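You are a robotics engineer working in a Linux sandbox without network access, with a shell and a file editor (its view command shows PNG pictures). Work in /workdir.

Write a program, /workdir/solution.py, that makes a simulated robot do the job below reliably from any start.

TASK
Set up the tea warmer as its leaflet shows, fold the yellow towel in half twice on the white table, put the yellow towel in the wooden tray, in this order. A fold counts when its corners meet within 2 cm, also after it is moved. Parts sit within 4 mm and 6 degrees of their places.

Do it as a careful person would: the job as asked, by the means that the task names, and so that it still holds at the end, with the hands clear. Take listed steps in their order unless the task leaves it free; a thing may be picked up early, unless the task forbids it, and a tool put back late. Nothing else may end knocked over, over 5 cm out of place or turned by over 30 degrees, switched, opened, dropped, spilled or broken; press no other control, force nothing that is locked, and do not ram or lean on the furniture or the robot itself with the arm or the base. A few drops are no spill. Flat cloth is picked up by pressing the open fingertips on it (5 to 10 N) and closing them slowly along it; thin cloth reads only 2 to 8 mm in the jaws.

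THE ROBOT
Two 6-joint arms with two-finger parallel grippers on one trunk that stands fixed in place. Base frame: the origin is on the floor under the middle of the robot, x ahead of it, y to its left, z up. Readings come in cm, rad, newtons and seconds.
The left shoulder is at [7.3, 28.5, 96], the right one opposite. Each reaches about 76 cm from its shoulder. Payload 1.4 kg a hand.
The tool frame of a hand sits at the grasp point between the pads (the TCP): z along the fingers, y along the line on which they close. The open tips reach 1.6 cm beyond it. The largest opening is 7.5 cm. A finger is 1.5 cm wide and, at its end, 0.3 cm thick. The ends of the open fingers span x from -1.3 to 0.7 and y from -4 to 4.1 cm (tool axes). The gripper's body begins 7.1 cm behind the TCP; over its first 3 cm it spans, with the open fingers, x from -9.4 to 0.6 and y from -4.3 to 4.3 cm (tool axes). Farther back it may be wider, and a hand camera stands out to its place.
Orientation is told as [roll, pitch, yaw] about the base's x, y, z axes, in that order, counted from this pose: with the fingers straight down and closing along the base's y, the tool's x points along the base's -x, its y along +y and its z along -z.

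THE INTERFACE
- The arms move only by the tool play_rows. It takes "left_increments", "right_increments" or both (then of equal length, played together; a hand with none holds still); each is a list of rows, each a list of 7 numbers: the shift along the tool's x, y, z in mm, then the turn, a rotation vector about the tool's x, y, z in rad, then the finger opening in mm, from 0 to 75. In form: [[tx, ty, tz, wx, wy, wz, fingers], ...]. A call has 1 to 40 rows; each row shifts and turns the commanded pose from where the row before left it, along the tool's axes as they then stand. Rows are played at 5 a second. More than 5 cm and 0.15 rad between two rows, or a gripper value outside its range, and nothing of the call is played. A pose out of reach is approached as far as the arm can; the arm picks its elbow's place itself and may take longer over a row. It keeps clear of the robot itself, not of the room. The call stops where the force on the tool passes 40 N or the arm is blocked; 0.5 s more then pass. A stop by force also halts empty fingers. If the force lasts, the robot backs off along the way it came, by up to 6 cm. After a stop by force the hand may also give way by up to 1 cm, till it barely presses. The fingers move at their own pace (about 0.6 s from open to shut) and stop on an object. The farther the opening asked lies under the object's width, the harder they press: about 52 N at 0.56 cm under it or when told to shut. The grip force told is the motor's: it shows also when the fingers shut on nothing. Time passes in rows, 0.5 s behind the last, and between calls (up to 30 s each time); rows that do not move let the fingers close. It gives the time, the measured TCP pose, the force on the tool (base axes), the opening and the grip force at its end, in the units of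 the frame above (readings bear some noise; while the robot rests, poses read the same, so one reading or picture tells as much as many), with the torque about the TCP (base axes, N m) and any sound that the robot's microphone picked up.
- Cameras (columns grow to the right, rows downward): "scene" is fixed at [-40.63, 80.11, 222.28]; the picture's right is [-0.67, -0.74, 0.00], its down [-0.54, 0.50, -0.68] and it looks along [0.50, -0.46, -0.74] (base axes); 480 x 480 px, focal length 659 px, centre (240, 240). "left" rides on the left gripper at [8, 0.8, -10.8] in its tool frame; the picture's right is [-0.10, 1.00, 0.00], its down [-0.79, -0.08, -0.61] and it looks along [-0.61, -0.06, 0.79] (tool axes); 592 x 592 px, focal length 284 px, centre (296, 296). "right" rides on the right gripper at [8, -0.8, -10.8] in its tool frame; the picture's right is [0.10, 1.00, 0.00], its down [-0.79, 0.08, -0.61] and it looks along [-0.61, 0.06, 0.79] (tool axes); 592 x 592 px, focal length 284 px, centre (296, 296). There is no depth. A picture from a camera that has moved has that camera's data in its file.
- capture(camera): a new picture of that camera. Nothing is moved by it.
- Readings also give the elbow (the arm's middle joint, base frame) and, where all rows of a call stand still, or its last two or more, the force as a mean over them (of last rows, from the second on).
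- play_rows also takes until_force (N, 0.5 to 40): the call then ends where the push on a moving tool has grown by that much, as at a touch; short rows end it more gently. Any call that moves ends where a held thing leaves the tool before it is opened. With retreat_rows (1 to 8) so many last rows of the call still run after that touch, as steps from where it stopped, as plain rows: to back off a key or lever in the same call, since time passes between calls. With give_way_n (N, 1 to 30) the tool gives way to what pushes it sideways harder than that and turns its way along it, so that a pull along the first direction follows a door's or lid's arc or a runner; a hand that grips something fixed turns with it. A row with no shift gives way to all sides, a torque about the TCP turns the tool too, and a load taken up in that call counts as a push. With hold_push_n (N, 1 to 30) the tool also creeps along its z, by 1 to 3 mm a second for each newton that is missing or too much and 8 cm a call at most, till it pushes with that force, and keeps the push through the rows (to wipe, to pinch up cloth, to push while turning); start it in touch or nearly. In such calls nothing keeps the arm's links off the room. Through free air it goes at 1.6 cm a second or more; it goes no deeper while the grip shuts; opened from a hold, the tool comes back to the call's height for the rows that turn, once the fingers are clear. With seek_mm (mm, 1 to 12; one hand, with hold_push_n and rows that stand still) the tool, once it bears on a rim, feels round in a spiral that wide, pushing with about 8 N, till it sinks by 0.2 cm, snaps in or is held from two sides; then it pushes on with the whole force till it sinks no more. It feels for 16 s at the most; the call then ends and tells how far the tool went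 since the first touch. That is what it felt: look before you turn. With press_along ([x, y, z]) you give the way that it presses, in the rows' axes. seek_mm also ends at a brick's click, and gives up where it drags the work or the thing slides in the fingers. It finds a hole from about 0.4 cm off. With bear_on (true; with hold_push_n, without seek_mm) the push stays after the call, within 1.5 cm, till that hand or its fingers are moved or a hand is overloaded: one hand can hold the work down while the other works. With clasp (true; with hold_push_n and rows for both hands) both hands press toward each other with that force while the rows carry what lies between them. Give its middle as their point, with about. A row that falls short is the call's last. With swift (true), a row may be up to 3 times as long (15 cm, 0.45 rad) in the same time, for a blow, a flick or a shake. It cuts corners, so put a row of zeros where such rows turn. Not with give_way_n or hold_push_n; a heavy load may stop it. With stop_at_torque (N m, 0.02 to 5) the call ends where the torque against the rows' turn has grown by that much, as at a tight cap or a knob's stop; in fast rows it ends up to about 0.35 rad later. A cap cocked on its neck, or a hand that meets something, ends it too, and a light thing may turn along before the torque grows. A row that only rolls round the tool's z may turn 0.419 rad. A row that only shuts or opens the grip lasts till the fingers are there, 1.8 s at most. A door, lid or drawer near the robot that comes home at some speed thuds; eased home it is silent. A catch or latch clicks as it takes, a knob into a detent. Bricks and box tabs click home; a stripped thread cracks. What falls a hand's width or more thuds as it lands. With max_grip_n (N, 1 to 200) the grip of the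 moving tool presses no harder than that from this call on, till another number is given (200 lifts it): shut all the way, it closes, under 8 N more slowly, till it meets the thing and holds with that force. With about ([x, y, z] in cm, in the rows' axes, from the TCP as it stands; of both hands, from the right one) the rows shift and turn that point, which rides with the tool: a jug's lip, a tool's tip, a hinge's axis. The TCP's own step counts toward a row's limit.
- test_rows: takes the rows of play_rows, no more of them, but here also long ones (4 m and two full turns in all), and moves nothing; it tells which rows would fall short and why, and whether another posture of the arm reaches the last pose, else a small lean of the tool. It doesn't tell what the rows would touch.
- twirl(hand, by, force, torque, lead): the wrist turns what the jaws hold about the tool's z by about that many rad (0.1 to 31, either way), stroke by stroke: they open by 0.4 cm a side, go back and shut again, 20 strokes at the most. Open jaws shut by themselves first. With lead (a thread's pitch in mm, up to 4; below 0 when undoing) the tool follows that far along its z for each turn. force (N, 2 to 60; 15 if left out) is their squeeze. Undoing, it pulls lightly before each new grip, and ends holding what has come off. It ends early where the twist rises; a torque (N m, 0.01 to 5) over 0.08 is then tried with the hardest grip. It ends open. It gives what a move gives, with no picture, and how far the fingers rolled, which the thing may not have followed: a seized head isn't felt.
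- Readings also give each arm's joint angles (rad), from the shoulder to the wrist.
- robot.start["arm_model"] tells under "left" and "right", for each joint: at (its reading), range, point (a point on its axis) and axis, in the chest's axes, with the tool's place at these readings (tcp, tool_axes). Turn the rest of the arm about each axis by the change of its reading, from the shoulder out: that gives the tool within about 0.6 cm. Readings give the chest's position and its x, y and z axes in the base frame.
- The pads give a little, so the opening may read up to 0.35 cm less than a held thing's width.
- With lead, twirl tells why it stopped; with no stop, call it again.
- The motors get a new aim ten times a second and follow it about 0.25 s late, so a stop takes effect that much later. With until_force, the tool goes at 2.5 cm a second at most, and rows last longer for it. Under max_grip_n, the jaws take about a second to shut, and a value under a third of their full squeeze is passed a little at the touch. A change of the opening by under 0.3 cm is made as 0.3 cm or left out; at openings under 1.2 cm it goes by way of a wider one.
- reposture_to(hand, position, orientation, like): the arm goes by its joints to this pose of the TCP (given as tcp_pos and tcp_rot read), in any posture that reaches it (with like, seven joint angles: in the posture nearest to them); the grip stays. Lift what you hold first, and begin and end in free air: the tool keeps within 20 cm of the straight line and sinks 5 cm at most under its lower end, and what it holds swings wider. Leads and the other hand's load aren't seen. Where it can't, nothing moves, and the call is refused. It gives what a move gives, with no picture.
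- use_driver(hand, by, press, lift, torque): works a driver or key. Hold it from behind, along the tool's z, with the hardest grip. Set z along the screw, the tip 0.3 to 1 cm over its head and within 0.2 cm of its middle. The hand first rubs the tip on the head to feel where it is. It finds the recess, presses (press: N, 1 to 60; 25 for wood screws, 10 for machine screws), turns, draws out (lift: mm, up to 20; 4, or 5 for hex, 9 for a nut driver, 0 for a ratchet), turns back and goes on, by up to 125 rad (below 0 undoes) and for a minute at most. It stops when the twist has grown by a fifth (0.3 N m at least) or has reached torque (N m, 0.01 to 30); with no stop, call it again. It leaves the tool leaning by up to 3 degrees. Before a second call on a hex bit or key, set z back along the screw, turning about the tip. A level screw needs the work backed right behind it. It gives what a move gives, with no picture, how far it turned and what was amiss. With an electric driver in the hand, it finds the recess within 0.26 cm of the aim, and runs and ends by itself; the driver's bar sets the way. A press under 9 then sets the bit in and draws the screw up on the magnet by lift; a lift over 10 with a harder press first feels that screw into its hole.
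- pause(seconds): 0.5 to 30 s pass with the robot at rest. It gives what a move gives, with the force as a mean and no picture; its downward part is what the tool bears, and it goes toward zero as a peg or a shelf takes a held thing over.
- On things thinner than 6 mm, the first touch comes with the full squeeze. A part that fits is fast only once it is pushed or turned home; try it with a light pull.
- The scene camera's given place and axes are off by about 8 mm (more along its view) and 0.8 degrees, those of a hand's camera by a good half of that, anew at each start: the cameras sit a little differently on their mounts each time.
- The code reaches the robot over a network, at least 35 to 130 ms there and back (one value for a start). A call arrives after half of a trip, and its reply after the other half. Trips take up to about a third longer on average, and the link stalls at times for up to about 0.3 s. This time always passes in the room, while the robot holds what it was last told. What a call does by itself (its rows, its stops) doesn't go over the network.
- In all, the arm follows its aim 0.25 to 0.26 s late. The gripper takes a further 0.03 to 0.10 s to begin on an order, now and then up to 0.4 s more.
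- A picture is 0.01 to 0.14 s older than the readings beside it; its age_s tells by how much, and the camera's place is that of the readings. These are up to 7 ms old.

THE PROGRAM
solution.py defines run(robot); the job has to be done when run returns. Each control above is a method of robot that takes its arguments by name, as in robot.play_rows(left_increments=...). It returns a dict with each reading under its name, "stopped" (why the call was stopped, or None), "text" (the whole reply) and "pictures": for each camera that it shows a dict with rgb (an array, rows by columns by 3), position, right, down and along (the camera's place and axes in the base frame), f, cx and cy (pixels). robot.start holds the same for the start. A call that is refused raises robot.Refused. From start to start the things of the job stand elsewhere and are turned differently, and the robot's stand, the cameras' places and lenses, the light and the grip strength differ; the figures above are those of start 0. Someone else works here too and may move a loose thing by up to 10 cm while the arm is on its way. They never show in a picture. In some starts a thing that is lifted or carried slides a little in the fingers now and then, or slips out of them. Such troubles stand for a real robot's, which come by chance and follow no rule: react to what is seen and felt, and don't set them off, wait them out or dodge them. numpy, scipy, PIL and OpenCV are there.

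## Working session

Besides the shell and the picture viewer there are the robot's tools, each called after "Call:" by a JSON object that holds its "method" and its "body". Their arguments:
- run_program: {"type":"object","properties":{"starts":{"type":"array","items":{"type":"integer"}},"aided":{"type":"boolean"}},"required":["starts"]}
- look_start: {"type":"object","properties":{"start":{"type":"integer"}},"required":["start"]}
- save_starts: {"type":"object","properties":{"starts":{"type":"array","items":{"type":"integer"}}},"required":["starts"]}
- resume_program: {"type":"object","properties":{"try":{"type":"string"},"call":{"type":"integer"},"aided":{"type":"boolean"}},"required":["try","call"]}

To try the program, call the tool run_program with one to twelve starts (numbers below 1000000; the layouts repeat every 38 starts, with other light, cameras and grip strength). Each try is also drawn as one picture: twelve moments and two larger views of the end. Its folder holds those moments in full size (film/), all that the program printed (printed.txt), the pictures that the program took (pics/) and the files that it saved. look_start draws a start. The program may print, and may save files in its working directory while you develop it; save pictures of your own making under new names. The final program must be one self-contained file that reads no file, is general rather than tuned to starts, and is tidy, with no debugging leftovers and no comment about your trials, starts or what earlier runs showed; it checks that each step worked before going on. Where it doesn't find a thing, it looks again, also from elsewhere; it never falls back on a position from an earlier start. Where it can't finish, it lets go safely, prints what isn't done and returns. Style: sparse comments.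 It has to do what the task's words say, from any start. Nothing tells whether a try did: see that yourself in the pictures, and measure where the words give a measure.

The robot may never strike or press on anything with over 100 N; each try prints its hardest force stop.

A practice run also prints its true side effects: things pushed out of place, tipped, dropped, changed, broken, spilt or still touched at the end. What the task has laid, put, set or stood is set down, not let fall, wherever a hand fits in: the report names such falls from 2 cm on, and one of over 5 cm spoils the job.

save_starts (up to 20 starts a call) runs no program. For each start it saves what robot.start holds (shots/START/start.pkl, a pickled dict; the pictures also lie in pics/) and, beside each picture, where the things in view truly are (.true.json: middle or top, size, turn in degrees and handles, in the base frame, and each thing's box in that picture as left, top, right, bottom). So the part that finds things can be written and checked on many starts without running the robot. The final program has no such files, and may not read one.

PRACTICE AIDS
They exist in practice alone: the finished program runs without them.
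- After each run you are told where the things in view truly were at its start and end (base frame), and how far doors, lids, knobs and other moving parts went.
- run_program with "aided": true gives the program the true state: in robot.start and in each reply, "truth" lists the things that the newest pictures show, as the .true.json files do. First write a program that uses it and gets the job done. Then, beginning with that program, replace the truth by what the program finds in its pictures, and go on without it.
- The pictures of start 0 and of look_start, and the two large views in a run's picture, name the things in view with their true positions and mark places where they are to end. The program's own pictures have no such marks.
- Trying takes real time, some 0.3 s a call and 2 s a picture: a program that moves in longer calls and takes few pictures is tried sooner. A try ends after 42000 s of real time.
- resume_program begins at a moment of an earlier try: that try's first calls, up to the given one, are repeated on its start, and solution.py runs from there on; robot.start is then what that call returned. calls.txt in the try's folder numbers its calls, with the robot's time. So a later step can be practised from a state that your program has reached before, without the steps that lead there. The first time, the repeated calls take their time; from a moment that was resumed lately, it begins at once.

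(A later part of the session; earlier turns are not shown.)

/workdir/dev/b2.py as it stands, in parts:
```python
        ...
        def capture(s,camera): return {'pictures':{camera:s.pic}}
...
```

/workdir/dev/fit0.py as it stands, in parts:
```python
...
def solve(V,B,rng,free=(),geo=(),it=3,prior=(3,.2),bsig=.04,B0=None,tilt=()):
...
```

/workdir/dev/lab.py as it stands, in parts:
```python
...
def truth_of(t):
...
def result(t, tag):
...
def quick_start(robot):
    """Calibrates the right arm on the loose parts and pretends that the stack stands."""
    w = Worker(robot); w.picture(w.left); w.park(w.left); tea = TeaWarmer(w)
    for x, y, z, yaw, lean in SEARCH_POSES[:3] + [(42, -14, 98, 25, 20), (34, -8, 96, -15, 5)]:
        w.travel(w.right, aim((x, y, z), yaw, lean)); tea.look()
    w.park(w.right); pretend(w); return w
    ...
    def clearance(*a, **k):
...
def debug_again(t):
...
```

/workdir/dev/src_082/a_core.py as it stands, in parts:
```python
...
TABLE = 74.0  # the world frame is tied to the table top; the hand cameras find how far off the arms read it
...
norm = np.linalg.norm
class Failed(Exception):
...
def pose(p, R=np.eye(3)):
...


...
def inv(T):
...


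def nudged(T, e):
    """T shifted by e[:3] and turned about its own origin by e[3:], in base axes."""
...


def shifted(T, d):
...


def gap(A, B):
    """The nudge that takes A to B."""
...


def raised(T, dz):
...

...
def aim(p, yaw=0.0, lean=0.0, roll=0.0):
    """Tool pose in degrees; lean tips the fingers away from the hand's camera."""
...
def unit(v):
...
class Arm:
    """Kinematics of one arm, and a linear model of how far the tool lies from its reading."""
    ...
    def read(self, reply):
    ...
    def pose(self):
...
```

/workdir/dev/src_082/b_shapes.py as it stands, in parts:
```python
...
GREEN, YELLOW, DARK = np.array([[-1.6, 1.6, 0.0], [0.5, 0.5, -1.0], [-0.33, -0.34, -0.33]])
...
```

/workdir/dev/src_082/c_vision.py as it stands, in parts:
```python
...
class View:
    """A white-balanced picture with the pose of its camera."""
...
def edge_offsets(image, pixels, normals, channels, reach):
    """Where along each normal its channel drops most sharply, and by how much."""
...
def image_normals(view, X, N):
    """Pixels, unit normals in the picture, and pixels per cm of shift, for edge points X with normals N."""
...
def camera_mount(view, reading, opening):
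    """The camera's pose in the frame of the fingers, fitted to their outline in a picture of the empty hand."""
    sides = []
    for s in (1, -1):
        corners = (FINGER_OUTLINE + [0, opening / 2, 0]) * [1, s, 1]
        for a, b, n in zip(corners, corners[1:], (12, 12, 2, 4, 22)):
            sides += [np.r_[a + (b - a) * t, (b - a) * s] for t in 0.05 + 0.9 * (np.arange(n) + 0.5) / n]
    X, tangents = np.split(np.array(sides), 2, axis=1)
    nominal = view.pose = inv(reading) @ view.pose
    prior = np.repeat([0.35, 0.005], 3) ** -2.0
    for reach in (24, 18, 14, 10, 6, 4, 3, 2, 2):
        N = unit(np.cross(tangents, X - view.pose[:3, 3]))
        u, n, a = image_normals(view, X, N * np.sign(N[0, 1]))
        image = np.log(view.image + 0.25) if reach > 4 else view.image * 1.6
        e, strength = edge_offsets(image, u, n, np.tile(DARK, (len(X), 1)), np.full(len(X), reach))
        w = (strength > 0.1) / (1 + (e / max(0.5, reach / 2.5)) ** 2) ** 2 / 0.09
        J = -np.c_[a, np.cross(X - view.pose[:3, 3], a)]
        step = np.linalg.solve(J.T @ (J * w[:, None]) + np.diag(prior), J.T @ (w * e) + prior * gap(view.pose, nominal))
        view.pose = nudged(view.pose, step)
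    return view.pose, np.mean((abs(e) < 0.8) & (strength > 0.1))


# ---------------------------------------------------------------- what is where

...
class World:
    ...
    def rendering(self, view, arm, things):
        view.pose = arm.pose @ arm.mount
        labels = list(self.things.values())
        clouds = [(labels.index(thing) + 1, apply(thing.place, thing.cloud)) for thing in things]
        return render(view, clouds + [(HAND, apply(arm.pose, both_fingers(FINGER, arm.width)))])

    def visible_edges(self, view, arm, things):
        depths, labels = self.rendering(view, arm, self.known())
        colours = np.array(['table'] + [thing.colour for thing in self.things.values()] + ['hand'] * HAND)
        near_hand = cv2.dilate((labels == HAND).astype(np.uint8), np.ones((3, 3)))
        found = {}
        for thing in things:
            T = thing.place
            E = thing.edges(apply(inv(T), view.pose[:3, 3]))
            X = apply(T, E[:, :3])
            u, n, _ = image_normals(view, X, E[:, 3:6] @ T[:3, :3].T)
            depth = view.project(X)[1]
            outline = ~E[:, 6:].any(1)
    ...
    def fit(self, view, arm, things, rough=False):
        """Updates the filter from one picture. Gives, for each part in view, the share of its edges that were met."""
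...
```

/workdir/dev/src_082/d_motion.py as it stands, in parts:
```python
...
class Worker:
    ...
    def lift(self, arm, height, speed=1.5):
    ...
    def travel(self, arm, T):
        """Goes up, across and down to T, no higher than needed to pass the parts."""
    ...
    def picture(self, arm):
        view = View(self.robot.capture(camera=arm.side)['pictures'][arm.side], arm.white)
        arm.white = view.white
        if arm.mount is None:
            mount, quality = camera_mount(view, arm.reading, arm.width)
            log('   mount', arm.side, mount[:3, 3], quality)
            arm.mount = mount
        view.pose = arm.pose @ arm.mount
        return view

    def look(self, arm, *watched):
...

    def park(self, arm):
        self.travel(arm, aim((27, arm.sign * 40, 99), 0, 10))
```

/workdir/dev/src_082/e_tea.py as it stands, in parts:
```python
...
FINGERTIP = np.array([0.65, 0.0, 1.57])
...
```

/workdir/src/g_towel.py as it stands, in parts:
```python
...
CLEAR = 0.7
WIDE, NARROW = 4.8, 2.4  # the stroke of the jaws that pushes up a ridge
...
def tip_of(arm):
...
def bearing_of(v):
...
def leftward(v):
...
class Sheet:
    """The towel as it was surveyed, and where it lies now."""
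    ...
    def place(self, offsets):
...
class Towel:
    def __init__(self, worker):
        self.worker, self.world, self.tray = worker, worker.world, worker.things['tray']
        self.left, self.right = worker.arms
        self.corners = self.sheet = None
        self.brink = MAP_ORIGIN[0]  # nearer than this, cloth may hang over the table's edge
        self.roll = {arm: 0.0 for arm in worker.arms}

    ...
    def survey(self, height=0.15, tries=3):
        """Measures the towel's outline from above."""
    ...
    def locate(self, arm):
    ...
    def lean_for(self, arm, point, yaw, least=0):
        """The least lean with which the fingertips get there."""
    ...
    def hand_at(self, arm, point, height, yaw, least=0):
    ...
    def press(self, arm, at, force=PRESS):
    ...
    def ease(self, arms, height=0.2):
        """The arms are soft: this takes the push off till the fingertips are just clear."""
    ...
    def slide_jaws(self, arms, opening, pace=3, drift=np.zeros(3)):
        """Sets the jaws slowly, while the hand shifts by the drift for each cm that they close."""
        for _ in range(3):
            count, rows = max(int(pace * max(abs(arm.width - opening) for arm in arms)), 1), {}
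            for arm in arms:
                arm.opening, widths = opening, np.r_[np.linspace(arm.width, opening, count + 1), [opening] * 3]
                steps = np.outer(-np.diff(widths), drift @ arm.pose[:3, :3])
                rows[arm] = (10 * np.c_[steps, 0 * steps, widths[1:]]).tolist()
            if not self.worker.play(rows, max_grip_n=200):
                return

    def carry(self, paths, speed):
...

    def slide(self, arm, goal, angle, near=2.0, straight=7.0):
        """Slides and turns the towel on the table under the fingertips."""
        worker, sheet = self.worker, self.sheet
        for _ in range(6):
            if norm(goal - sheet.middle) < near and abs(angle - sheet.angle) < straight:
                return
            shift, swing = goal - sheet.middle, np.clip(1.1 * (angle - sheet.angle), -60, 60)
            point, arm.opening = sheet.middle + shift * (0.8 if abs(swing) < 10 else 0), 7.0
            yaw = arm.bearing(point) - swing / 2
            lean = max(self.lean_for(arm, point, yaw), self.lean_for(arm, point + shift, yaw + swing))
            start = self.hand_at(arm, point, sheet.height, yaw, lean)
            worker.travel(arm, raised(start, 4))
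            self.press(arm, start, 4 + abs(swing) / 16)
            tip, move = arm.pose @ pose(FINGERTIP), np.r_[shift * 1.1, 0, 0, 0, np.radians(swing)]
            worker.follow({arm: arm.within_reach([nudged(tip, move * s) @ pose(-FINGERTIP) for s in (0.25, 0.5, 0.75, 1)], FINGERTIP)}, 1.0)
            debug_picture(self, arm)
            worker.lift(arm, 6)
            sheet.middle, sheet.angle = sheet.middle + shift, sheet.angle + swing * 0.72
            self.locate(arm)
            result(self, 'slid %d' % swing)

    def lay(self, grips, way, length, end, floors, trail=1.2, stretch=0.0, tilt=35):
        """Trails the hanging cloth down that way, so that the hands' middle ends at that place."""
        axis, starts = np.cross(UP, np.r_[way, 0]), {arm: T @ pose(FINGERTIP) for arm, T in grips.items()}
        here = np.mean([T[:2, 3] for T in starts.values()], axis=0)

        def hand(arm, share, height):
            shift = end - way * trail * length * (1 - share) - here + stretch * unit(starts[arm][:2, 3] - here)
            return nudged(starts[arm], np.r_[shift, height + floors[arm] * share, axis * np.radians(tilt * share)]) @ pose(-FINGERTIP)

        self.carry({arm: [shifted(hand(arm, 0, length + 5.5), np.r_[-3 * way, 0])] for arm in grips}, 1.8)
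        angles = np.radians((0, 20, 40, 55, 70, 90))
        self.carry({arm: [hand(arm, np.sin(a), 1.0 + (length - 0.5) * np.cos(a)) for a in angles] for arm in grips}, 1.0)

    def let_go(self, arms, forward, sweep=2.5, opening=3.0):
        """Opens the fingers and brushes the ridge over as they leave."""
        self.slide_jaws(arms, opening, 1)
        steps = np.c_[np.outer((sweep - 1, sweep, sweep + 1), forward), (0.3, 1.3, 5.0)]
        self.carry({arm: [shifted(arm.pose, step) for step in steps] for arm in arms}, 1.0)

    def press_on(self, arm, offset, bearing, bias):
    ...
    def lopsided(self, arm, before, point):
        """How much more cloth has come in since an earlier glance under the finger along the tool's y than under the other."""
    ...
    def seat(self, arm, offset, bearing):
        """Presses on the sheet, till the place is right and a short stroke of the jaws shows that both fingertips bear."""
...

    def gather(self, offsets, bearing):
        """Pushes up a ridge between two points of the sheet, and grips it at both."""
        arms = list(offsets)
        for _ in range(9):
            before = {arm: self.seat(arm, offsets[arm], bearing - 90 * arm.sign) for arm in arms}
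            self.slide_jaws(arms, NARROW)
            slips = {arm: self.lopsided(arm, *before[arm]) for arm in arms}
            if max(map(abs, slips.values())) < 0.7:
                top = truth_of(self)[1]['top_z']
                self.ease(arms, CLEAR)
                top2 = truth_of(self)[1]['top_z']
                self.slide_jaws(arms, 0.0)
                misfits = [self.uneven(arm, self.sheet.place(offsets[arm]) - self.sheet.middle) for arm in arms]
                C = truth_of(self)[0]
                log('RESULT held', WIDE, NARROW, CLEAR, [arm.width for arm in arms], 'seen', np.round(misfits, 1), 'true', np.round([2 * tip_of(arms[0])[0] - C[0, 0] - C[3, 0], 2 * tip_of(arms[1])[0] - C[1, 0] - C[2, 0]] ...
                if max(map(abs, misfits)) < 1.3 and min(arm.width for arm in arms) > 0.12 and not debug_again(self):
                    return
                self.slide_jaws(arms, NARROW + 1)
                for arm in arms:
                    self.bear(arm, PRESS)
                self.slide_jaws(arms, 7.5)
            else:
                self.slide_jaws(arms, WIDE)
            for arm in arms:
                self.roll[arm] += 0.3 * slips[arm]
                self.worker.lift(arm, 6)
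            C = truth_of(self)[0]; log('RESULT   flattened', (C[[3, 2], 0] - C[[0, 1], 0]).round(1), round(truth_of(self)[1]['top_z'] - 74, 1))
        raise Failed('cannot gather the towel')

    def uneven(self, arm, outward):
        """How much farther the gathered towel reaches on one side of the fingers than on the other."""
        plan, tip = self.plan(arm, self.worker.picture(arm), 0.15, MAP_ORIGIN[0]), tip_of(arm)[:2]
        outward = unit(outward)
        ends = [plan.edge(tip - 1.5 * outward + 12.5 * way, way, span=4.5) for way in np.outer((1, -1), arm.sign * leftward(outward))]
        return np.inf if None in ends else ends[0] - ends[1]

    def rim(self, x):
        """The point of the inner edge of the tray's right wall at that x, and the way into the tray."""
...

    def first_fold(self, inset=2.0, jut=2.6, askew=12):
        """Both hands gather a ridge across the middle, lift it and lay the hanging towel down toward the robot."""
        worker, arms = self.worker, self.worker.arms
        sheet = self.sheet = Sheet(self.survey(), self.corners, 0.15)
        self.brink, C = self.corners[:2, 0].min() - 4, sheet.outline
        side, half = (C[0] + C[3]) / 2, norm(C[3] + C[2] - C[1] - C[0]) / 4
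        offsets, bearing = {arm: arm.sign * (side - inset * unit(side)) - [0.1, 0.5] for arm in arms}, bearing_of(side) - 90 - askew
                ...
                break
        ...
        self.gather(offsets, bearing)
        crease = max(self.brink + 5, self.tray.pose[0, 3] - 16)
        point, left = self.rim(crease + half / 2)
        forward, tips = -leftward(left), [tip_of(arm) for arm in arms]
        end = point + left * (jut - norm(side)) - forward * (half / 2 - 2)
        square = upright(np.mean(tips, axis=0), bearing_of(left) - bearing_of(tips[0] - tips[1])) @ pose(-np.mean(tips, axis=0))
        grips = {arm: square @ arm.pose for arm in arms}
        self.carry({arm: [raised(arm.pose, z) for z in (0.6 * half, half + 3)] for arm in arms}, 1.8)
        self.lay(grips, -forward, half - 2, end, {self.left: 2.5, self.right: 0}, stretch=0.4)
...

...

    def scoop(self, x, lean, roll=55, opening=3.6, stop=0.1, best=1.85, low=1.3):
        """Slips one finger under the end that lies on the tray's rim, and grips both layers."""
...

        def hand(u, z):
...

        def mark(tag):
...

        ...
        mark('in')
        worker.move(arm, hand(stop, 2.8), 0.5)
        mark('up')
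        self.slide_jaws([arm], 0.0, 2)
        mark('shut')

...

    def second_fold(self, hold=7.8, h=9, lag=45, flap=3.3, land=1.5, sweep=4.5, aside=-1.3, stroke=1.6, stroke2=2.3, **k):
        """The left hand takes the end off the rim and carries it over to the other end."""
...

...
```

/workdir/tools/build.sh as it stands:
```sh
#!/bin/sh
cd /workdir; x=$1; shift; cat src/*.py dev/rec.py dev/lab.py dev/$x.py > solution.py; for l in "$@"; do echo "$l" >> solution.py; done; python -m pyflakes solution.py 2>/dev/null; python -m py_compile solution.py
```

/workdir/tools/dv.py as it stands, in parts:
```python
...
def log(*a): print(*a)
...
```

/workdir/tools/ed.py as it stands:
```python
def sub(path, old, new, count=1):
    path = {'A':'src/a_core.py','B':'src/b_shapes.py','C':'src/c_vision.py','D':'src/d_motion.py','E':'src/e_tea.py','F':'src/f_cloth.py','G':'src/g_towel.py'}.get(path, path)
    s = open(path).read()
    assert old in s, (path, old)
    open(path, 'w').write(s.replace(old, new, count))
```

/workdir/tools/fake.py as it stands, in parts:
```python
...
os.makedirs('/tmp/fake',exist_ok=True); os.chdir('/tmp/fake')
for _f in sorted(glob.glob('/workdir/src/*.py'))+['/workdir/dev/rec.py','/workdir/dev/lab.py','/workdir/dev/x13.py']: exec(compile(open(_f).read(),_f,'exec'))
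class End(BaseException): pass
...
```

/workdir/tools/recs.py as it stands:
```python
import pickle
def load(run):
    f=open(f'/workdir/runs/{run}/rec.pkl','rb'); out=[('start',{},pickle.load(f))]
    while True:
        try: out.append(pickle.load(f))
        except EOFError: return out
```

View /workdir/view/m.png

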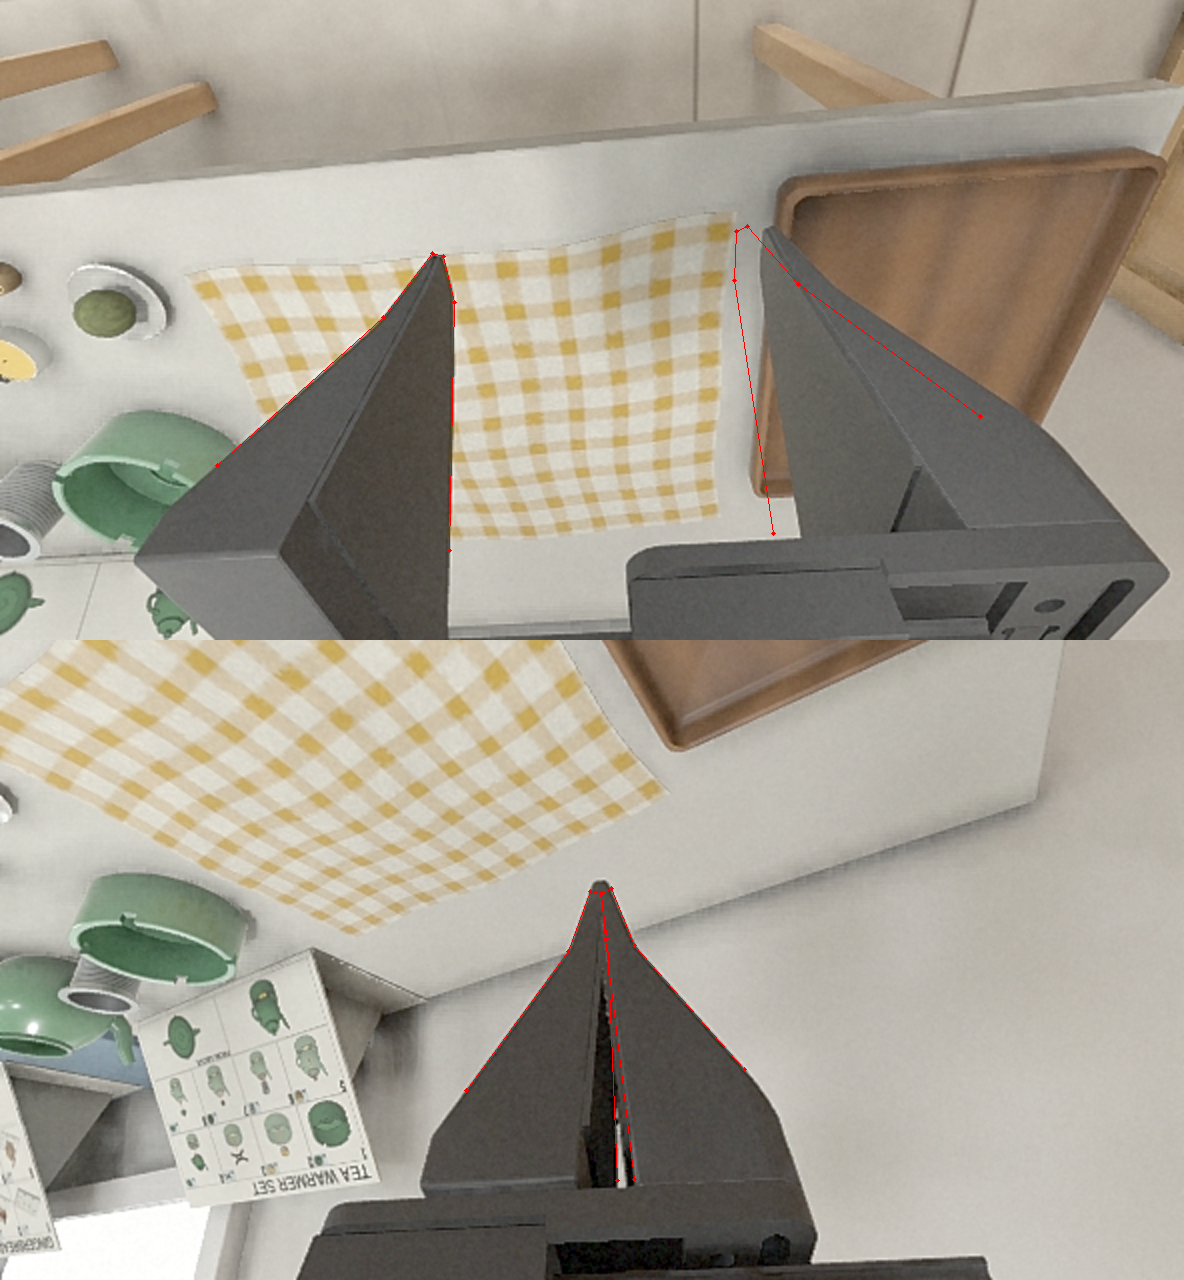

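```bash
cd /workdir && python - <<'E'
exec(open('tools/ed.py').read())
s=open('src/c_vision.py').read()
a=s.index("    nominal = view.pose = inv(reading) @ view.pose"); b=s.index("# ---------------------------------------------------------------- what is where")
s=s[:a]+'''    nominal, prior, fits = inv(reading) @ view.pose, np.repeat([0.35, 0.005], 3) ** -2.0, []
    images = np.log(view.image + 0.25), view.image * 1.6
    for shift in product((0, -0.45, 0.45), (0, -0.5, 0.5), (0, -0.8, 0.8)):
        view.pose = nominal @ pose(shift)
        for reach in (24, 18, 14, 10, 6, 4, 3, 2, 2)[2 * any(shift):]:
            N = unit(np.cross(tangents, X - view.pose[:3, 3]))
            u, n, a = image_normals(view, X, N * np.sign(N[0, 1]))
            e, strength = edge_offsets(images[reach <= 4], u, n, np.tile(DARK, (len(X), 1)), np.full(len(X), reach))
            w = (strength > 0.1) / (1 + (e / max(0.5, reach / 2.5)) ** 2) ** 2 / 0.09
            J = -np.c_[a, np.cross(X - view.pose[:3, 3], a)]
            step = np.linalg.solve(J.T @ (J * w[:, None]) + np.diag(prior), J.T @ (w * e) + prior * gap(view.pose, nominal))
            view.pose = nudged(view.pose, step)
        fits.append((view.pose, np.mean((abs(e) < 0.8) & (strength > 0.1))))
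        if fits[-1][1] > 0.85:
            break
    return max(fits, key=lambda fit: fit[1])


'''+s[b:]
open('src/c_vision.py','w').write(s)
E
ls shots | wc -l; cat > dev/y11.py <<'E'
exec(open('/workdir/tools/dv.py').read())
import pickle
out=[]
for d in sorted(glob.glob('/workdir/shots/*/start.pkl'),key=lambda p:int(p.split('/')[-2])):
    S=pickle.load(open(d,'rb'))
    for side in ('left','right'):
        arm=Arm(S,side); t=time.time(); v=View(S['pictures'][side],None); nom=inv(arm.reading)@v.pose; M,q=camera_mount(v,arm.reading,arm.width)
        out.append((round(q,2),d.split('/')[-2],side,(inv(nom)@M)[:3,3].round(2),round(time.time()-t,2)))
for o in sorted(out,key=lambda o:o[0])[:10]: print(o)
print(len(out),np.std([o[3] for o in out],axis=0),np.max([abs(o[3]) for o in out],axis=0),[o for o in out if o[1] in('16','15')])
E
python dev/y11.py
```

```text
38
(np.float64(0.77), '16', 'left', array([-0.33,  0.74,  0.92]), 0.12)
(np.float64(0.77), '26', 'left', array([-0.01, -0.31, -0.39]), 0.13)
(np.float64(0.8), '13', 'right', array([-0.21, -0.39,  0.21]), 0.12)
(np.float64(0.85), '15', 'right', array([-0.63, -0.26, -0.55]), 0.12)
(np.float64(0.85), '35', 'right', array([ 0.03, -0.05, -0.03]), 0.13)
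(np.float64(0.86), '5', 'right', array([ 0.28, -0.14, -0.06]), 0.02)
(np.float64(0.87), '19', 'right', array([ 0.92,  0.5 , -0.3 ]), 0.1)
(np.float64(0.87), '21', 'right', array([-0.04,  0.22,  1.01]), 0.03)
(np.float64(0.88), '10', 'left', array([-0.29,  0.04,  0.23]), 0.03)
(np.float64(0.88), '14', 'left', array([-0.02,  0.06,  0.06]), 0.02)
76 [0.27 0.27 0.54] [0.92 0.74 1.72] [(np.float64(0.9), '15', 'left', array([ 0.16, -0.06,  0.12]), 0.02), (np.float64(0.85), '15', 'right', array([-0.63, -0.26, -0.55]), 0.12), (np.float64(0.77), '16', 'left', array([-0.33,  0.74,  0.92]), 0.12), (np.float64(0.95), '16', 'right', array([ 0.  , -0.1 , -0.42]), 0.03)]
```

```bash
cd /workdir && grep -B4 "RESULT held" runs/084_start34/dev.txt | grep capture | head -2; python tools/pm.py 2 720 full 084_start16:p176,p177 && python - <<'E'
import cv2
im=cv2.imread('/workdir/view/m.png'); cv2.imwrite('/workdir/view/m.png', im[:440])
E
```

```text
  #88 capture {'camera': 'left'} 0.8s
  #89 capture {'camera': 'right'} 0.8s
```

View /workdir/view/m.png

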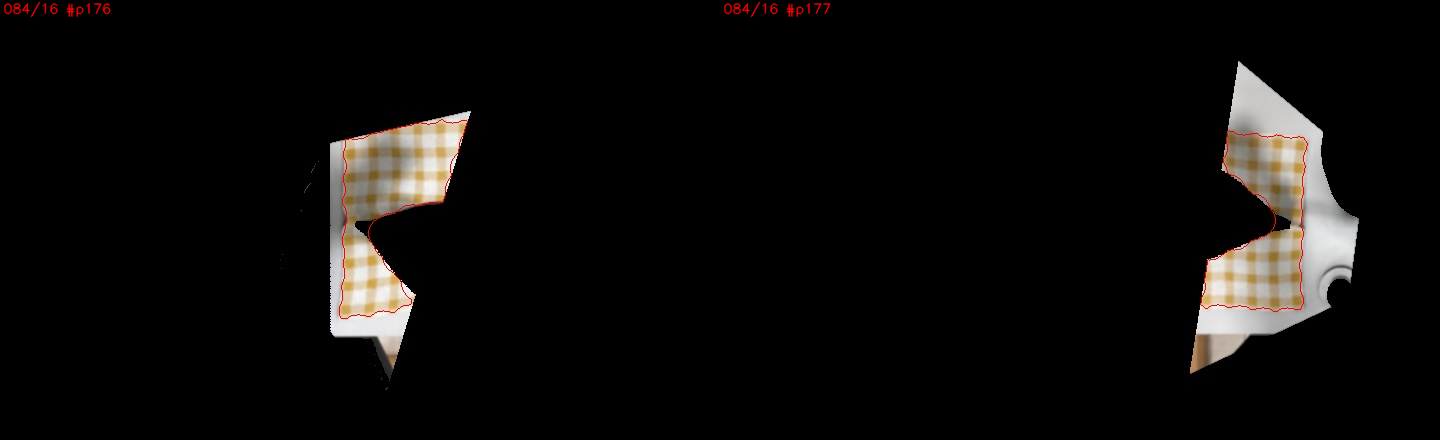

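```bash
cd /workdir && python - <<'E'
exec(open('tools/ed.py').read())
s=open('src/g_towel.py').read()
a=s.index("    def gather(self"); b=s.index("    def uneven(")
s=s[:a]+'''    def gather(self, offsets, bearing):
        """Pushes up a ridge between two points of the sheet, and grips it at both; false if that came out uneven."""
        arms = list(offsets)
        before = {arm: self.seat(arm, offsets[arm], bearing - 90 * arm.sign) for arm in arms}
        self.slide_jaws(arms, NARROW)
        slips = {arm: self.lopsided(arm, *before[arm]) for arm in arms}
        top = truth_of(self)[1]['top_z']
        self.ease(arms, CLEAR)
        if max(map(abs, slips.values())) < 0.7:
            top2 = truth_of(self)[1]['top_z']
            self.slide_jaws(arms, 0.0)
            self.carry({arm: [raised(arm.pose, 2)] for arm in arms}, 1.0)
            misfits = [self.uneven(arm, self.sheet.place(offsets[arm]) - self.sheet.middle) for arm in arms]
            C = truth_of(self)[0]
            log('RESULT held', WIDE, NARROW, CLEAR, [arm.width for arm in arms], 'seen', np.round(misfits, 1), 'true', np.round([2 * tip_of(arms[0])[0] - C[0, 0] - C[3, 0], 2 * tip_of(arms[1])[0] - C[1, 0] - C[2, 0]], 1), 'span', (C[[3, 2], 0] - C[[0, 1], 0]).round(1), 'y', (C[[0, 1], 1] - C[[3, 2], 1]).round(1), 'top', np.round(np.array([top, top2]) - 74, 1))
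            if max(map(abs, misfits)) < 1.6 and min(arm.width for arm in arms) > 0.12 and not debug_again(self):
                return True
            self.carry({arm: [raised(arm.pose, -1.5)] for arm in arms}, 1.0)
        self.slide_jaws(arms, WIDE, 1)
        for arm in arms:
            self.roll[arm] += 0.3 * slips[arm]
            self.worker.lift(arm, 6)
        return False

'''+s[b:]
a=s.index("    def slide(self"); b=s.index("    def lay(")
s=s[:a]+'''    def shove(self, arm, point, shift, swing=0.0):
        """Presses the open fingertips on the towel at that point, and moves and turns them."""
        worker, arm.opening, yaw = self.worker, 7.0, arm.bearing(point) - swing / 2
        lean = max(self.lean_for(arm, point, yaw), self.lean_for(arm, point + shift, yaw + swing))
        start = self.hand_at(arm, point, self.sheet.height, yaw, lean)
        worker.travel(arm, raised(start, 4))
        self.press(arm, start, 4 + abs(swing) / 16)
        tip, move = arm.pose @ pose(FINGERTIP), np.r_[shift * 1.1, 0, 0, 0, np.radians(swing)]
        self.carry({arm: [nudged(tip, move * s) @ pose(-FINGERTIP) for s in (0.25, 0.5, 0.75, 1)]}, 1.0)
        worker.lift(arm, 6)

    def slide(self, arm, goal, angle, near=2.0, straight=7.0):
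        """Slides and turns the towel on the table."""
        sheet = self.sheet
        for _ in range(6):
            if norm(goal - sheet.middle) < near and abs(angle - sheet.angle) < straight:
                return
            shift, swing = goal - sheet.middle, np.clip(1.1 * (angle - sheet.angle), -60, 60)
            self.shove(arm, sheet.middle + shift * (0.8 if abs(swing) < 10 else 0), shift, swing)
            sheet.middle, sheet.angle = sheet.middle + shift, sheet.angle + swing * 0.72
            self.locate(arm)
            result(self, 'slid %d' % swing)

    def smooth_out(self):
        """Pulls one half of the towel away from a ridge across its middle."""
        self.worker.park(self.right)
        way = np.array([1.0 if self.sheet.middle[0] < 43 else -1.0, 0])
        self.shove(self.left, self.sheet.middle + 6 * way, 6 * way)
        self.corners = self.sheet.place(self.sheet.outline) + 4 * way
        C = truth_of(self)[0]; log('RESULT   flattened', (C[[3, 2], 0] - C[[0, 1], 0]).round(1), round(truth_of(self)[1]['top_z'] - 74, 1))

'''+s[b:]
a=s.index("    def first_fold("); b=s.index("        crease = max(")
s=s[:a]+'''    def lift_by_middle(self, inset=2.0, askew=12):
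        """Brings the towel within reach of both hands, which then take it at the middle of its sides."""
        arms = self.worker.arms
        for _ in range(4):
            sheet = self.sheet = Sheet(self.survey(), self.corners, 0.15)
            self.brink, side = min(self.brink_limit, self.corners[:2, 0].min() - 4), (sheet.outline[0] + sheet.outline[3]) / 2
            self.brink_limit = self.brink
            offsets, bearing = {arm: arm.sign * (side - inset * unit(side)) - [0.1, 0.5] for arm in arms}, bearing_of(side) - 90 - askew
            point, inward = self.rim(sheet.middle[0])
            aside = np.clip(((point - sheet.middle) @ inward - norm(side) - 1.2) / 2, 0, 1)  # away from the dish
            for pull in np.arange(0, 9.5, 0.5):
                goal = sheet.middle + [-pull, aside]
                poses = [self.hand_at(arm, goal + offsets[arm], z, bearing - 90 * arm.sign) for arm in arms for z in (0, 5)]
                if self.world.clearance(poses, 5.0).min() > 1.3 and min(-T[2, 2] for T in poses) > 0.88:
                    break
            self.slide(self.left, goal, 0)
            if self.gather(offsets, bearing):
                return
            self.smooth_out()
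        raise Failed('cannot gather the towel')

    def first_fold(self, jut=2.6, **k):
        """Both hands gather a ridge across the middle, lift it and lay the hanging towel down toward the robot."""
        worker, arms = self.worker, self.worker.arms
        self.lift_by_middle(**k)
        C = self.sheet.outline
        side, half = (C[0] + C[3]) / 2, norm(C[3] + C[2] - C[1] - C[0]) / 4
'''+s[b:]
s=s.replace("        self.roll = {arm: 0.0","        self.brink_limit = 99\n        self.roll = {arm: 0.0")
s=s.replace("[raised(arm.pose, z) for z in (0.6 * half, half + 3)]","[raised(arm.pose, z) for z in (0.5 * half, half + 1)]")
s=s.replace('''        forward, tips = -leftward(left), [tip_of(arm) for arm in arms]''','''        forward, tips = -leftward(left), [tip_of(arm) for arm in arms]''')
s=s.replace("grips = {arm: square @ arm.pose for arm in arms}","grips = {arm: raised(square @ arm.pose, TABLE + 0.95 - tip_of(arm)[2]) for arm in arms}")
# let_go: each hand finishes on its own
s=s.replace('''        self.carry({arm: [shifted(arm.pose, step) for step in steps] for arm in arms}, 1.0)
''','''        for arm in arms:
            self.carry({arm: [shifted(arm.pose, step) for step in steps]}, 1.0)
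''')
open('src/g_towel.py','w').write(s)

sub('D','''        if arm.mount is None:
            mount, quality = camera_mount(view, arm.reading, arm.width)
            log('   mount', arm.side, mount[:3, 3], quality)
            arm.mount = mount
        view.pose = arm.pose @ arm.mount
        return view
''','''        view.pose = arm.pose @ arm.mount
        return view

    def calibrate(self, arm):
        """Finds where the camera sits by the open fingers' outline, against other backgrounds if need be."""
        fits = []
        for yaw in (None, 0, -30, 30):
            if yaw is not None:
                self.park(arm, yaw)
            view = View(self.robot.capture(camera=arm.side)['pictures'][arm.side], None)
            fits.append(camera_mount(view, arm.reading, arm.width))
            log('   mount', arm.side, fits[-1][0][:3, 3], fits[-1][1])
            if fits[-1][1] > 0.85:
                break
        arm.mount, arm.white = max(fits, key=lambda fit: fit[1])[0], view.white
''')
sub('D',"def park(self, arm):\n        self.travel(arm, aim((27, arm.sign * 40, 99), 0, 10))","def park(self, arm, yaw=0):\n        self.travel(arm, aim((27, arm.sign * 40, 99), yaw * arm.sign, 10))")
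sub('dev/lab.py',"w.picture(w.left); w.park(w.left)","w.calibrate(w.left); w.calibrate(w.right); w.park(w.left)")
E
cat dev/x2.py; sed -n 1,40p src/c_vision.py
```

```text
def run(robot):
    robot = Rec(robot)
    try:
        worker = Worker(robot)
        worker.park(worker.left)
        TeaWarmer(worker).set_up()
        robot.capture(camera='scene'); log_truth(robot, worker)
        worker.park(worker.right)
        save_state(worker)
    except Exception:
        log(traceback.format_exc()); print(traceback.format_exc()[-150:])


# ---------------------------------------------------------------- pictures

HAND = 15  # label of the fingers in a rendering; parts are numbered from 1
CLEAR_ROWS = 385  # below this row a hand camera sees its own gripper


def ramp(v, low, high):
    return np.clip((v - low) / (high - low), 0, 1)


class View:
    """A white-balanced picture with the pose of its camera."""

    def __init__(self, picture, white):
        self.rgb = picture['rgb']
        self.f, self.centre = picture['f'], np.array([picture['cx'], picture['cy']])
        self.pose = pose(picture['position'], turn(turn_of(np.c_[picture['right'], picture['down'], picture['along']])))
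        image = cv2.GaussianBlur(self.rgb.astype(np.float32), (0, 0), 0.7)
        pixels = image[:CLEAR_ROWS:3, ::3].reshape(-1, 3) + 1
        if white is None:
            white = np.median(image[470:560, 230:370], axis=(0, 1))
        for spread in (0.2, 0.1, 0.06):
            ratio = pixels / white
            level = ratio.mean(1)
            neutral = np.ptp(ratio, axis=1) < spread * level
            neutral &= level > 0.65 * np.percentile(level, 90)
            if neutral.sum() > 300:
                white = np.median(pixels[neutral], axis=0)
        self.white = white
        self.image = image / white.astype(np.float32)
        self.likeness, self.lost = {}, []

    def project(self, X):
        Y = (X - self.pose[:3, 3]) @ self.pose[:3, :3]
        return Y[..., :2] / np.maximum(Y[..., 2:], 0.5) * self.f + self.centre, Y[..., 2]

    def on_plane(self, pixels, z):
        rays = np.insert((np.asarray(pixels) - self.centre) / self.f, 2, 1.0, axis=-1) @ self.pose[:3, :3].T
```

```bash
cd /workdir && python - <<'E'
exec(open('tools/ed.py').read())
sub('G',"raised(square @ arm.pose, TABLE + 0.95 - tip_of(arm)[2])","raised(square @ arm.pose, -2)")
sub('G','''        worker.move(arm, hand(stop, 2.8), 0.5)
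        mark('up')
        self.slide_jaws([arm], 0.0, 2)
''','''        self.slide_jaws([arm], 0.0, 2, np.r_[self.rim(x)[1], 0] * np.cos(np.radians(roll)) / 2)
''')
sub('G',"stop=0.1, best=1.85, low=1.3","stop=0.15, best=1.85, low=1.4")
sub('G',"flap=3.3,","flap=3.6,")
sub('dev/x2.py',"worker.park(worker.left)","worker.calibrate(worker.left); worker.calibrate(worker.right); worker.park(worker.left)")
E
tools/build.sh x13 "VAR={'all':({},{},None)}" "WIDE,NARROW,CLEAR=4.2,1.8,.6"
```

```text
(no output)
```

Call:
{"method": "run_program", "body": {"starts": [16,34,19,21], "aided": true}}

```text
start 16: the program ran to its end; ended at 226 s after 135 calls; force stops 0; side effects: none; picture: runs/085_start16/film.png
truly, at the start (base frame, cm): green tea warmer middle [54.0, -34.5, 76.5], turned -45.0 degrees; tealight middle [41.3, -39.7, 74.8], turned -83.0 degrees; cross grate middle [38.4, -45.5, 74.6], turned -51.0 degrees; green teapot middle [53.9, -57.0, 78.4], turned 180.0 degrees; ginger piece middle [35.5, -36.8, 74.8], turned -75.0 degrees; steel infuser middle [54.9, -46.5, 77.0], turned -86.0 degrees; blooming tea ball middle [38.0, -30.0, 76.0], turned -89.0 degrees; green teapot lid middle [38.1, -63.3, 75.9], turned 47.0 degrees; yellow towel middle [51.5, -7.1, 74.1], its own corners [[35.4, 11.2, 74.2], [36.6, -25.0, 74.3], [66.7, -24.9, 74.1], [65.5, 11.4, 74.1]], 100% lying open; white table top [56.5, -18.0, 74.0], turned -90.0 degrees; wooden tray middle [46.8, 23.9, 75.2], turned 0.0 degrees; little dish middle [38.0, -30.0, 74.6], turned -89.0 degrees
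truly, at the end (base frame, cm): green tea warmer middle [54.0, -34.5, 76.5], turned -45.0 degrees; tealight middle [41.3, -39.7, 74.8], turned -83.0 degrees; cross grate middle [38.4, -45.5, 74.6], turned -51.0 degrees; green teapot middle [53.9, -57.0, 78.4], turned 180.0 degrees; ginger piece middle [35.5, -36.8, 74.8], turned -75.0 degrees; steel infuser middle [54.9, -46.5, 77.0], turned -86.0 degrees; blooming tea ball middle [38.0, -30.0, 76.0], turned -89.0 degrees; green teapot lid middle [38.1, -63.3, 75.9], turned 47.0 degrees; yellow towel middle [44.3, -9.9, 74.6], its own corners [[52.6, -18.4, 74.6], [51.4, -17.5, 74.1], [52.0, -18.0, 74.3], [52.1, -17.5, 74.4]], 26% lying open; white table top [56.5, -18.0, 74.0], turned -90.0 degrees; towel tray top [46.8, 23.9, 74.5], turned 0.0 degrees; little dish middle [38.0, -30.0, 74.6], turned -89.0 degrees; wooden tray middle [46.8, 23.9, 75.2], turned 0.0 degrees; teapot leaflet middle [73.9, -48.0, 85.4], turned -90.0 degrees

start 34: the program ran to its end; ended at 210 s after 138 calls; force stops 0; side effects: none; picture: runs/085_start34/film.png
truly, at the start (base frame, cm): green tea warmer middle [59.0, -14.5, 76.5], turned -45.0 degrees; tealight middle [46.7, -18.7, 74.8], turned -90.0 degrees; cross grate middle [43.4, -26.0, 74.6], turned -40.0 degrees; green teapot middle [58.9, -37.0, 78.4], turned 180.0 degrees; ginger piece middle [47.7, -27.3, 74.8], turned -78.0 degrees; steel infuser middle [58.0, -25.5, 77.0], turned -90.0 degrees; blooming tea ball middle [45.4, -9.0, 76.0], turned -86.0 degrees; green teapot lid middle [42.7, -44.3, 75.9], turned 121.0 degrees; yellow towel middle [56.5, 12.9, 74.1], its own corners [[40.4, 31.2, 74.2], [41.6, -5.0, 74.3], [71.7, -4.9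, 74.1], [70.5, 31.4, 74.1]], 100% lying open; white table top [61.5, 2.0, 74.0], turned -90.0 degrees; towel tray top [54.1, 43.7, 74.5], turned 1.0 degrees; gingerbread roof middle [36.5, -70.5, 75.2], turned 0.0 degrees; little dish middle [45.4, -9.0, 74.6], turned -86.0 degrees; lower tree half middle [50.5, -66.1, 78.7], turned -90.0 degrees; gingerbread fence middle [45.5, -70.5, 76.9], turned -90.0 degrees; pointed tree half middle [50.5, -74.9, 79.0], turned -90.0 degrees
truly, at the end (base frame, cm): green tea warmer middle [59.0, -14.5, 76.5], turned -45.0 degrees; tealight middle [46.7, -18.7, 74.8], turned -90.0 degrees; cross grate middle [43.4, -26.0, 74.6], turned -40.0 degrees; green teapot middle [58.9, -37.0, 78.4], turned 180.0 degrees; ginger piece middle [47.7, -27.3, 74.8], turned -78.0 degrees; steel infuser middle [58.0, -25.5, 77.0], turned -90.0 degrees; blooming tea ball middle [45.4, -9.0, 76.0], turned -86.0 degrees; green teapot lid middle [42.7, -44.3, 75.9], turned 121.0 degrees; yellow towel middle [49.0, 10.7, 74.6], its own corners [[55.6, 2.1, 74.8], [55.9, 2.3, 74.1], [56.0, 1.7, 74.2], [55.8, 2.2, 74.5]], 26% lying open; white table top [61.5, 2.0, 74.0], turned -90.0 degrees; little dish middle [45.4, -9.0, 74.6], turned -86.0 degrees; gingerbread roof middle [36.5, -70.5, 75.2], turned 0.0 degrees; lower tree half middle [50.5, -66.1, 78.7], turned -90.0 degrees; gingerbread fence middle [45.5, -70.5, 76.9], turned -90.0 degrees; wooden tray middle [54.1, 43.7, 75.2], turned 1.0 degrees; teapot leaflet middle [78.9, -28.0, 85.4], turned -90.0 degrees

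start 19: the program ran to its end; ended at 207 s after 131 calls; force stops 0; side effects: none; picture: runs/085_start19/film.png
truly, at the start (base frame, cm): green tea warmer middle [49.0, -24.5, 76.5], turned -45.0 degrees; tealight middle [48.2, -57.1, 74.8], turned 160.0 degrees; cross grate middle [32.6, -38.3, 74.6], turned -41.0 degrees; green teapot middle [48.9, -47.0, 78.4], turned 180.0 degrees; ginger piece middle [35.4, -28.5, 74.8], turned -111.0 degrees; steel infuser middle [48.2, -36.3, 77.0], turned -94.0 degrees; blooming tea ball middle [30.7, -19.0, 76.0], turned -80.0 degrees; green teapot lid middle [33.0, -53.8, 75.9], turned -116.0 degrees; yellow towel middle [46.5, 2.9, 74.1], its own corners [[30.4, 21.2, 74.2], [31.6, -15.0, 74.3], [61.7, -14.9, 74.1], [60.5, 21.4, 74.1]], 100% lying open; white table top [51.5, -8.0, 74.0], turned -90.0 degrees; towel tray top [45.4, 33.3, 74.5], turned 2.0 degrees; little dish middle [30.7, -19.0, 74.6], turned -80.0 degrees; teapot leaflet middle [68.9, -38.0, 85.4], turned -90.0 degrees; wooden tray middle [45.4, 33.3, 75.2], turned 2.0 degrees
truly, at the end (base frame, cm): green tea warmer middle [49.0, -24.5, 76.5], turned -45.0 degrees; tealight middle [48.2, -57.1, 74.8], turned 160.0 degrees; cross grate middle [32.6, -38.3, 74.6], turned -41.0 degrees; green teapot middle [48.9, -47.0, 78.4], turned 180.0 degrees; ginger piece middle [35.4, -28.5, 74.8], turned -111.0 degrees; steel infuser middle [48.2, -36.3, 77.0], turned -94.0 degrees; blooming tea ball middle [30.7, -19.0, 76.0], turned -80.0 degrees; green teapot lid middle [33.0, -53.8, 75.9], turned -116.0 degrees; yellow towel middle [39.7, -0.4, 74.6], its own corners [[47.1, -8.7, 74.8], [46.9, -8.5, 74.1], [47.1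, -9.2, 74.2], [47.4, -8.2, 74.5]], 27% lying open; white table top [51.5, -8.0, 74.0], turned -90.0 degrees; towel tray top [45.4, 33.4, 74.5], turned 2.0 degrees; little dish middle [30.7, -19.0, 74.6], turned -80.0 degrees; teapot leaflet middle [68.9, -38.0, 85.4], turned -90.0 degrees; lower tree half middle [40.5, -76.1, 78.7], turned -90.0 degrees; wooden tray middle [45.4, 33.4, 75.2], turned 2.0 degrees

start 21: the program ran to its end; ended at 207 s after 130 calls; force stops 0; side effects: none; picture: runs/085_start21/film.png
truly, at the start (base frame, cm): green tea warmer middle [44.0, -34.5, 76.5], turned -45.0 degrees; tealight middle [30.9, -38.8, 74.8], turned -85.0 degrees; cross grate middle [28.5, -45.0, 74.6], turned -45.0 degrees; green teapot middle [43.1, -58.6, 78.4], turned 177.0 degrees; ginger piece middle [23.2, -43.4, 74.8], turned -89.0 degrees; steel infuser middle [43.0, -45.5, 77.0], turned -90.0 degrees; blooming tea ball middle [26.4, -30.9, 76.0], turned -97.0 degrees; green teapot lid middle [22.2, -63.9, 75.9], turned -162.0 degrees; yellow towel middle [41.5, -7.1, 74.1], its own corners [[25.4, 11.2, 74.2], [26.6, -25.0, 74.3], [56.7, -24.9, 74.1], [55.5, 11.4, 74.1]], 100% lying open; white table top [46.5, -18.0, 74.0], turned -90.0 degrees; towel tray top [40.1, 22.3, 74.5], turned -1.0 degrees; little dish middle [26.4, -30.9, 74.6], turned -97.0 degrees; teapot leaflet middle [63.9, -48.0, 85.4], turned -90.0 degrees; wooden tray middle [40.1, 22.3, 75.2], turned -1.0 degrees
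truly, at the end (base frame, cm): green tea warmer middle [44.0, -34.5, 76.5], turned -45.0 degrees; tealight middle [30.9, -38.8, 74.8], turned -85.0 degrees; cross grate middle [28.5, -45.0, 74.6], turned -45.0 degrees; green teapot middle [43.1, -58.6, 78.4], turned 177.0 degrees; ginger piece middle [23.2, -43.4, 74.8], turned -89.0 degrees; steel infuser middle [43.0, -45.5, 77.0], turned -90.0 degrees; blooming tea ball middle [26.4, -30.9, 76.0], turned -97.0 degrees; green teapot lid middle [22.2, -63.9, 75.9], turned -162.0 degrees; yellow towel middle [29.6, -4.7, 74.7], its own corners [[26.9, 4.6, 74.1], [38.5, -13.6, 74.1], [38.7, -14.1, 74.2], [28.9, 3.6, 74.4]], 28% lying open; white table top [46.5, -18.0, 74.0], turned -90.0 degrees; towel tray top [40.1, 22.2, 74.5], turned -1.0 degrees; little dish middle [26.4, -30.9, 74.6], turned -97.0 degrees; teapot leaflet middle [63.9, -48.0, 85.4], turned -90.0 degrees; wooden tray middle [40.1, 22.2, 75.2], turned -1.0 degrees
```

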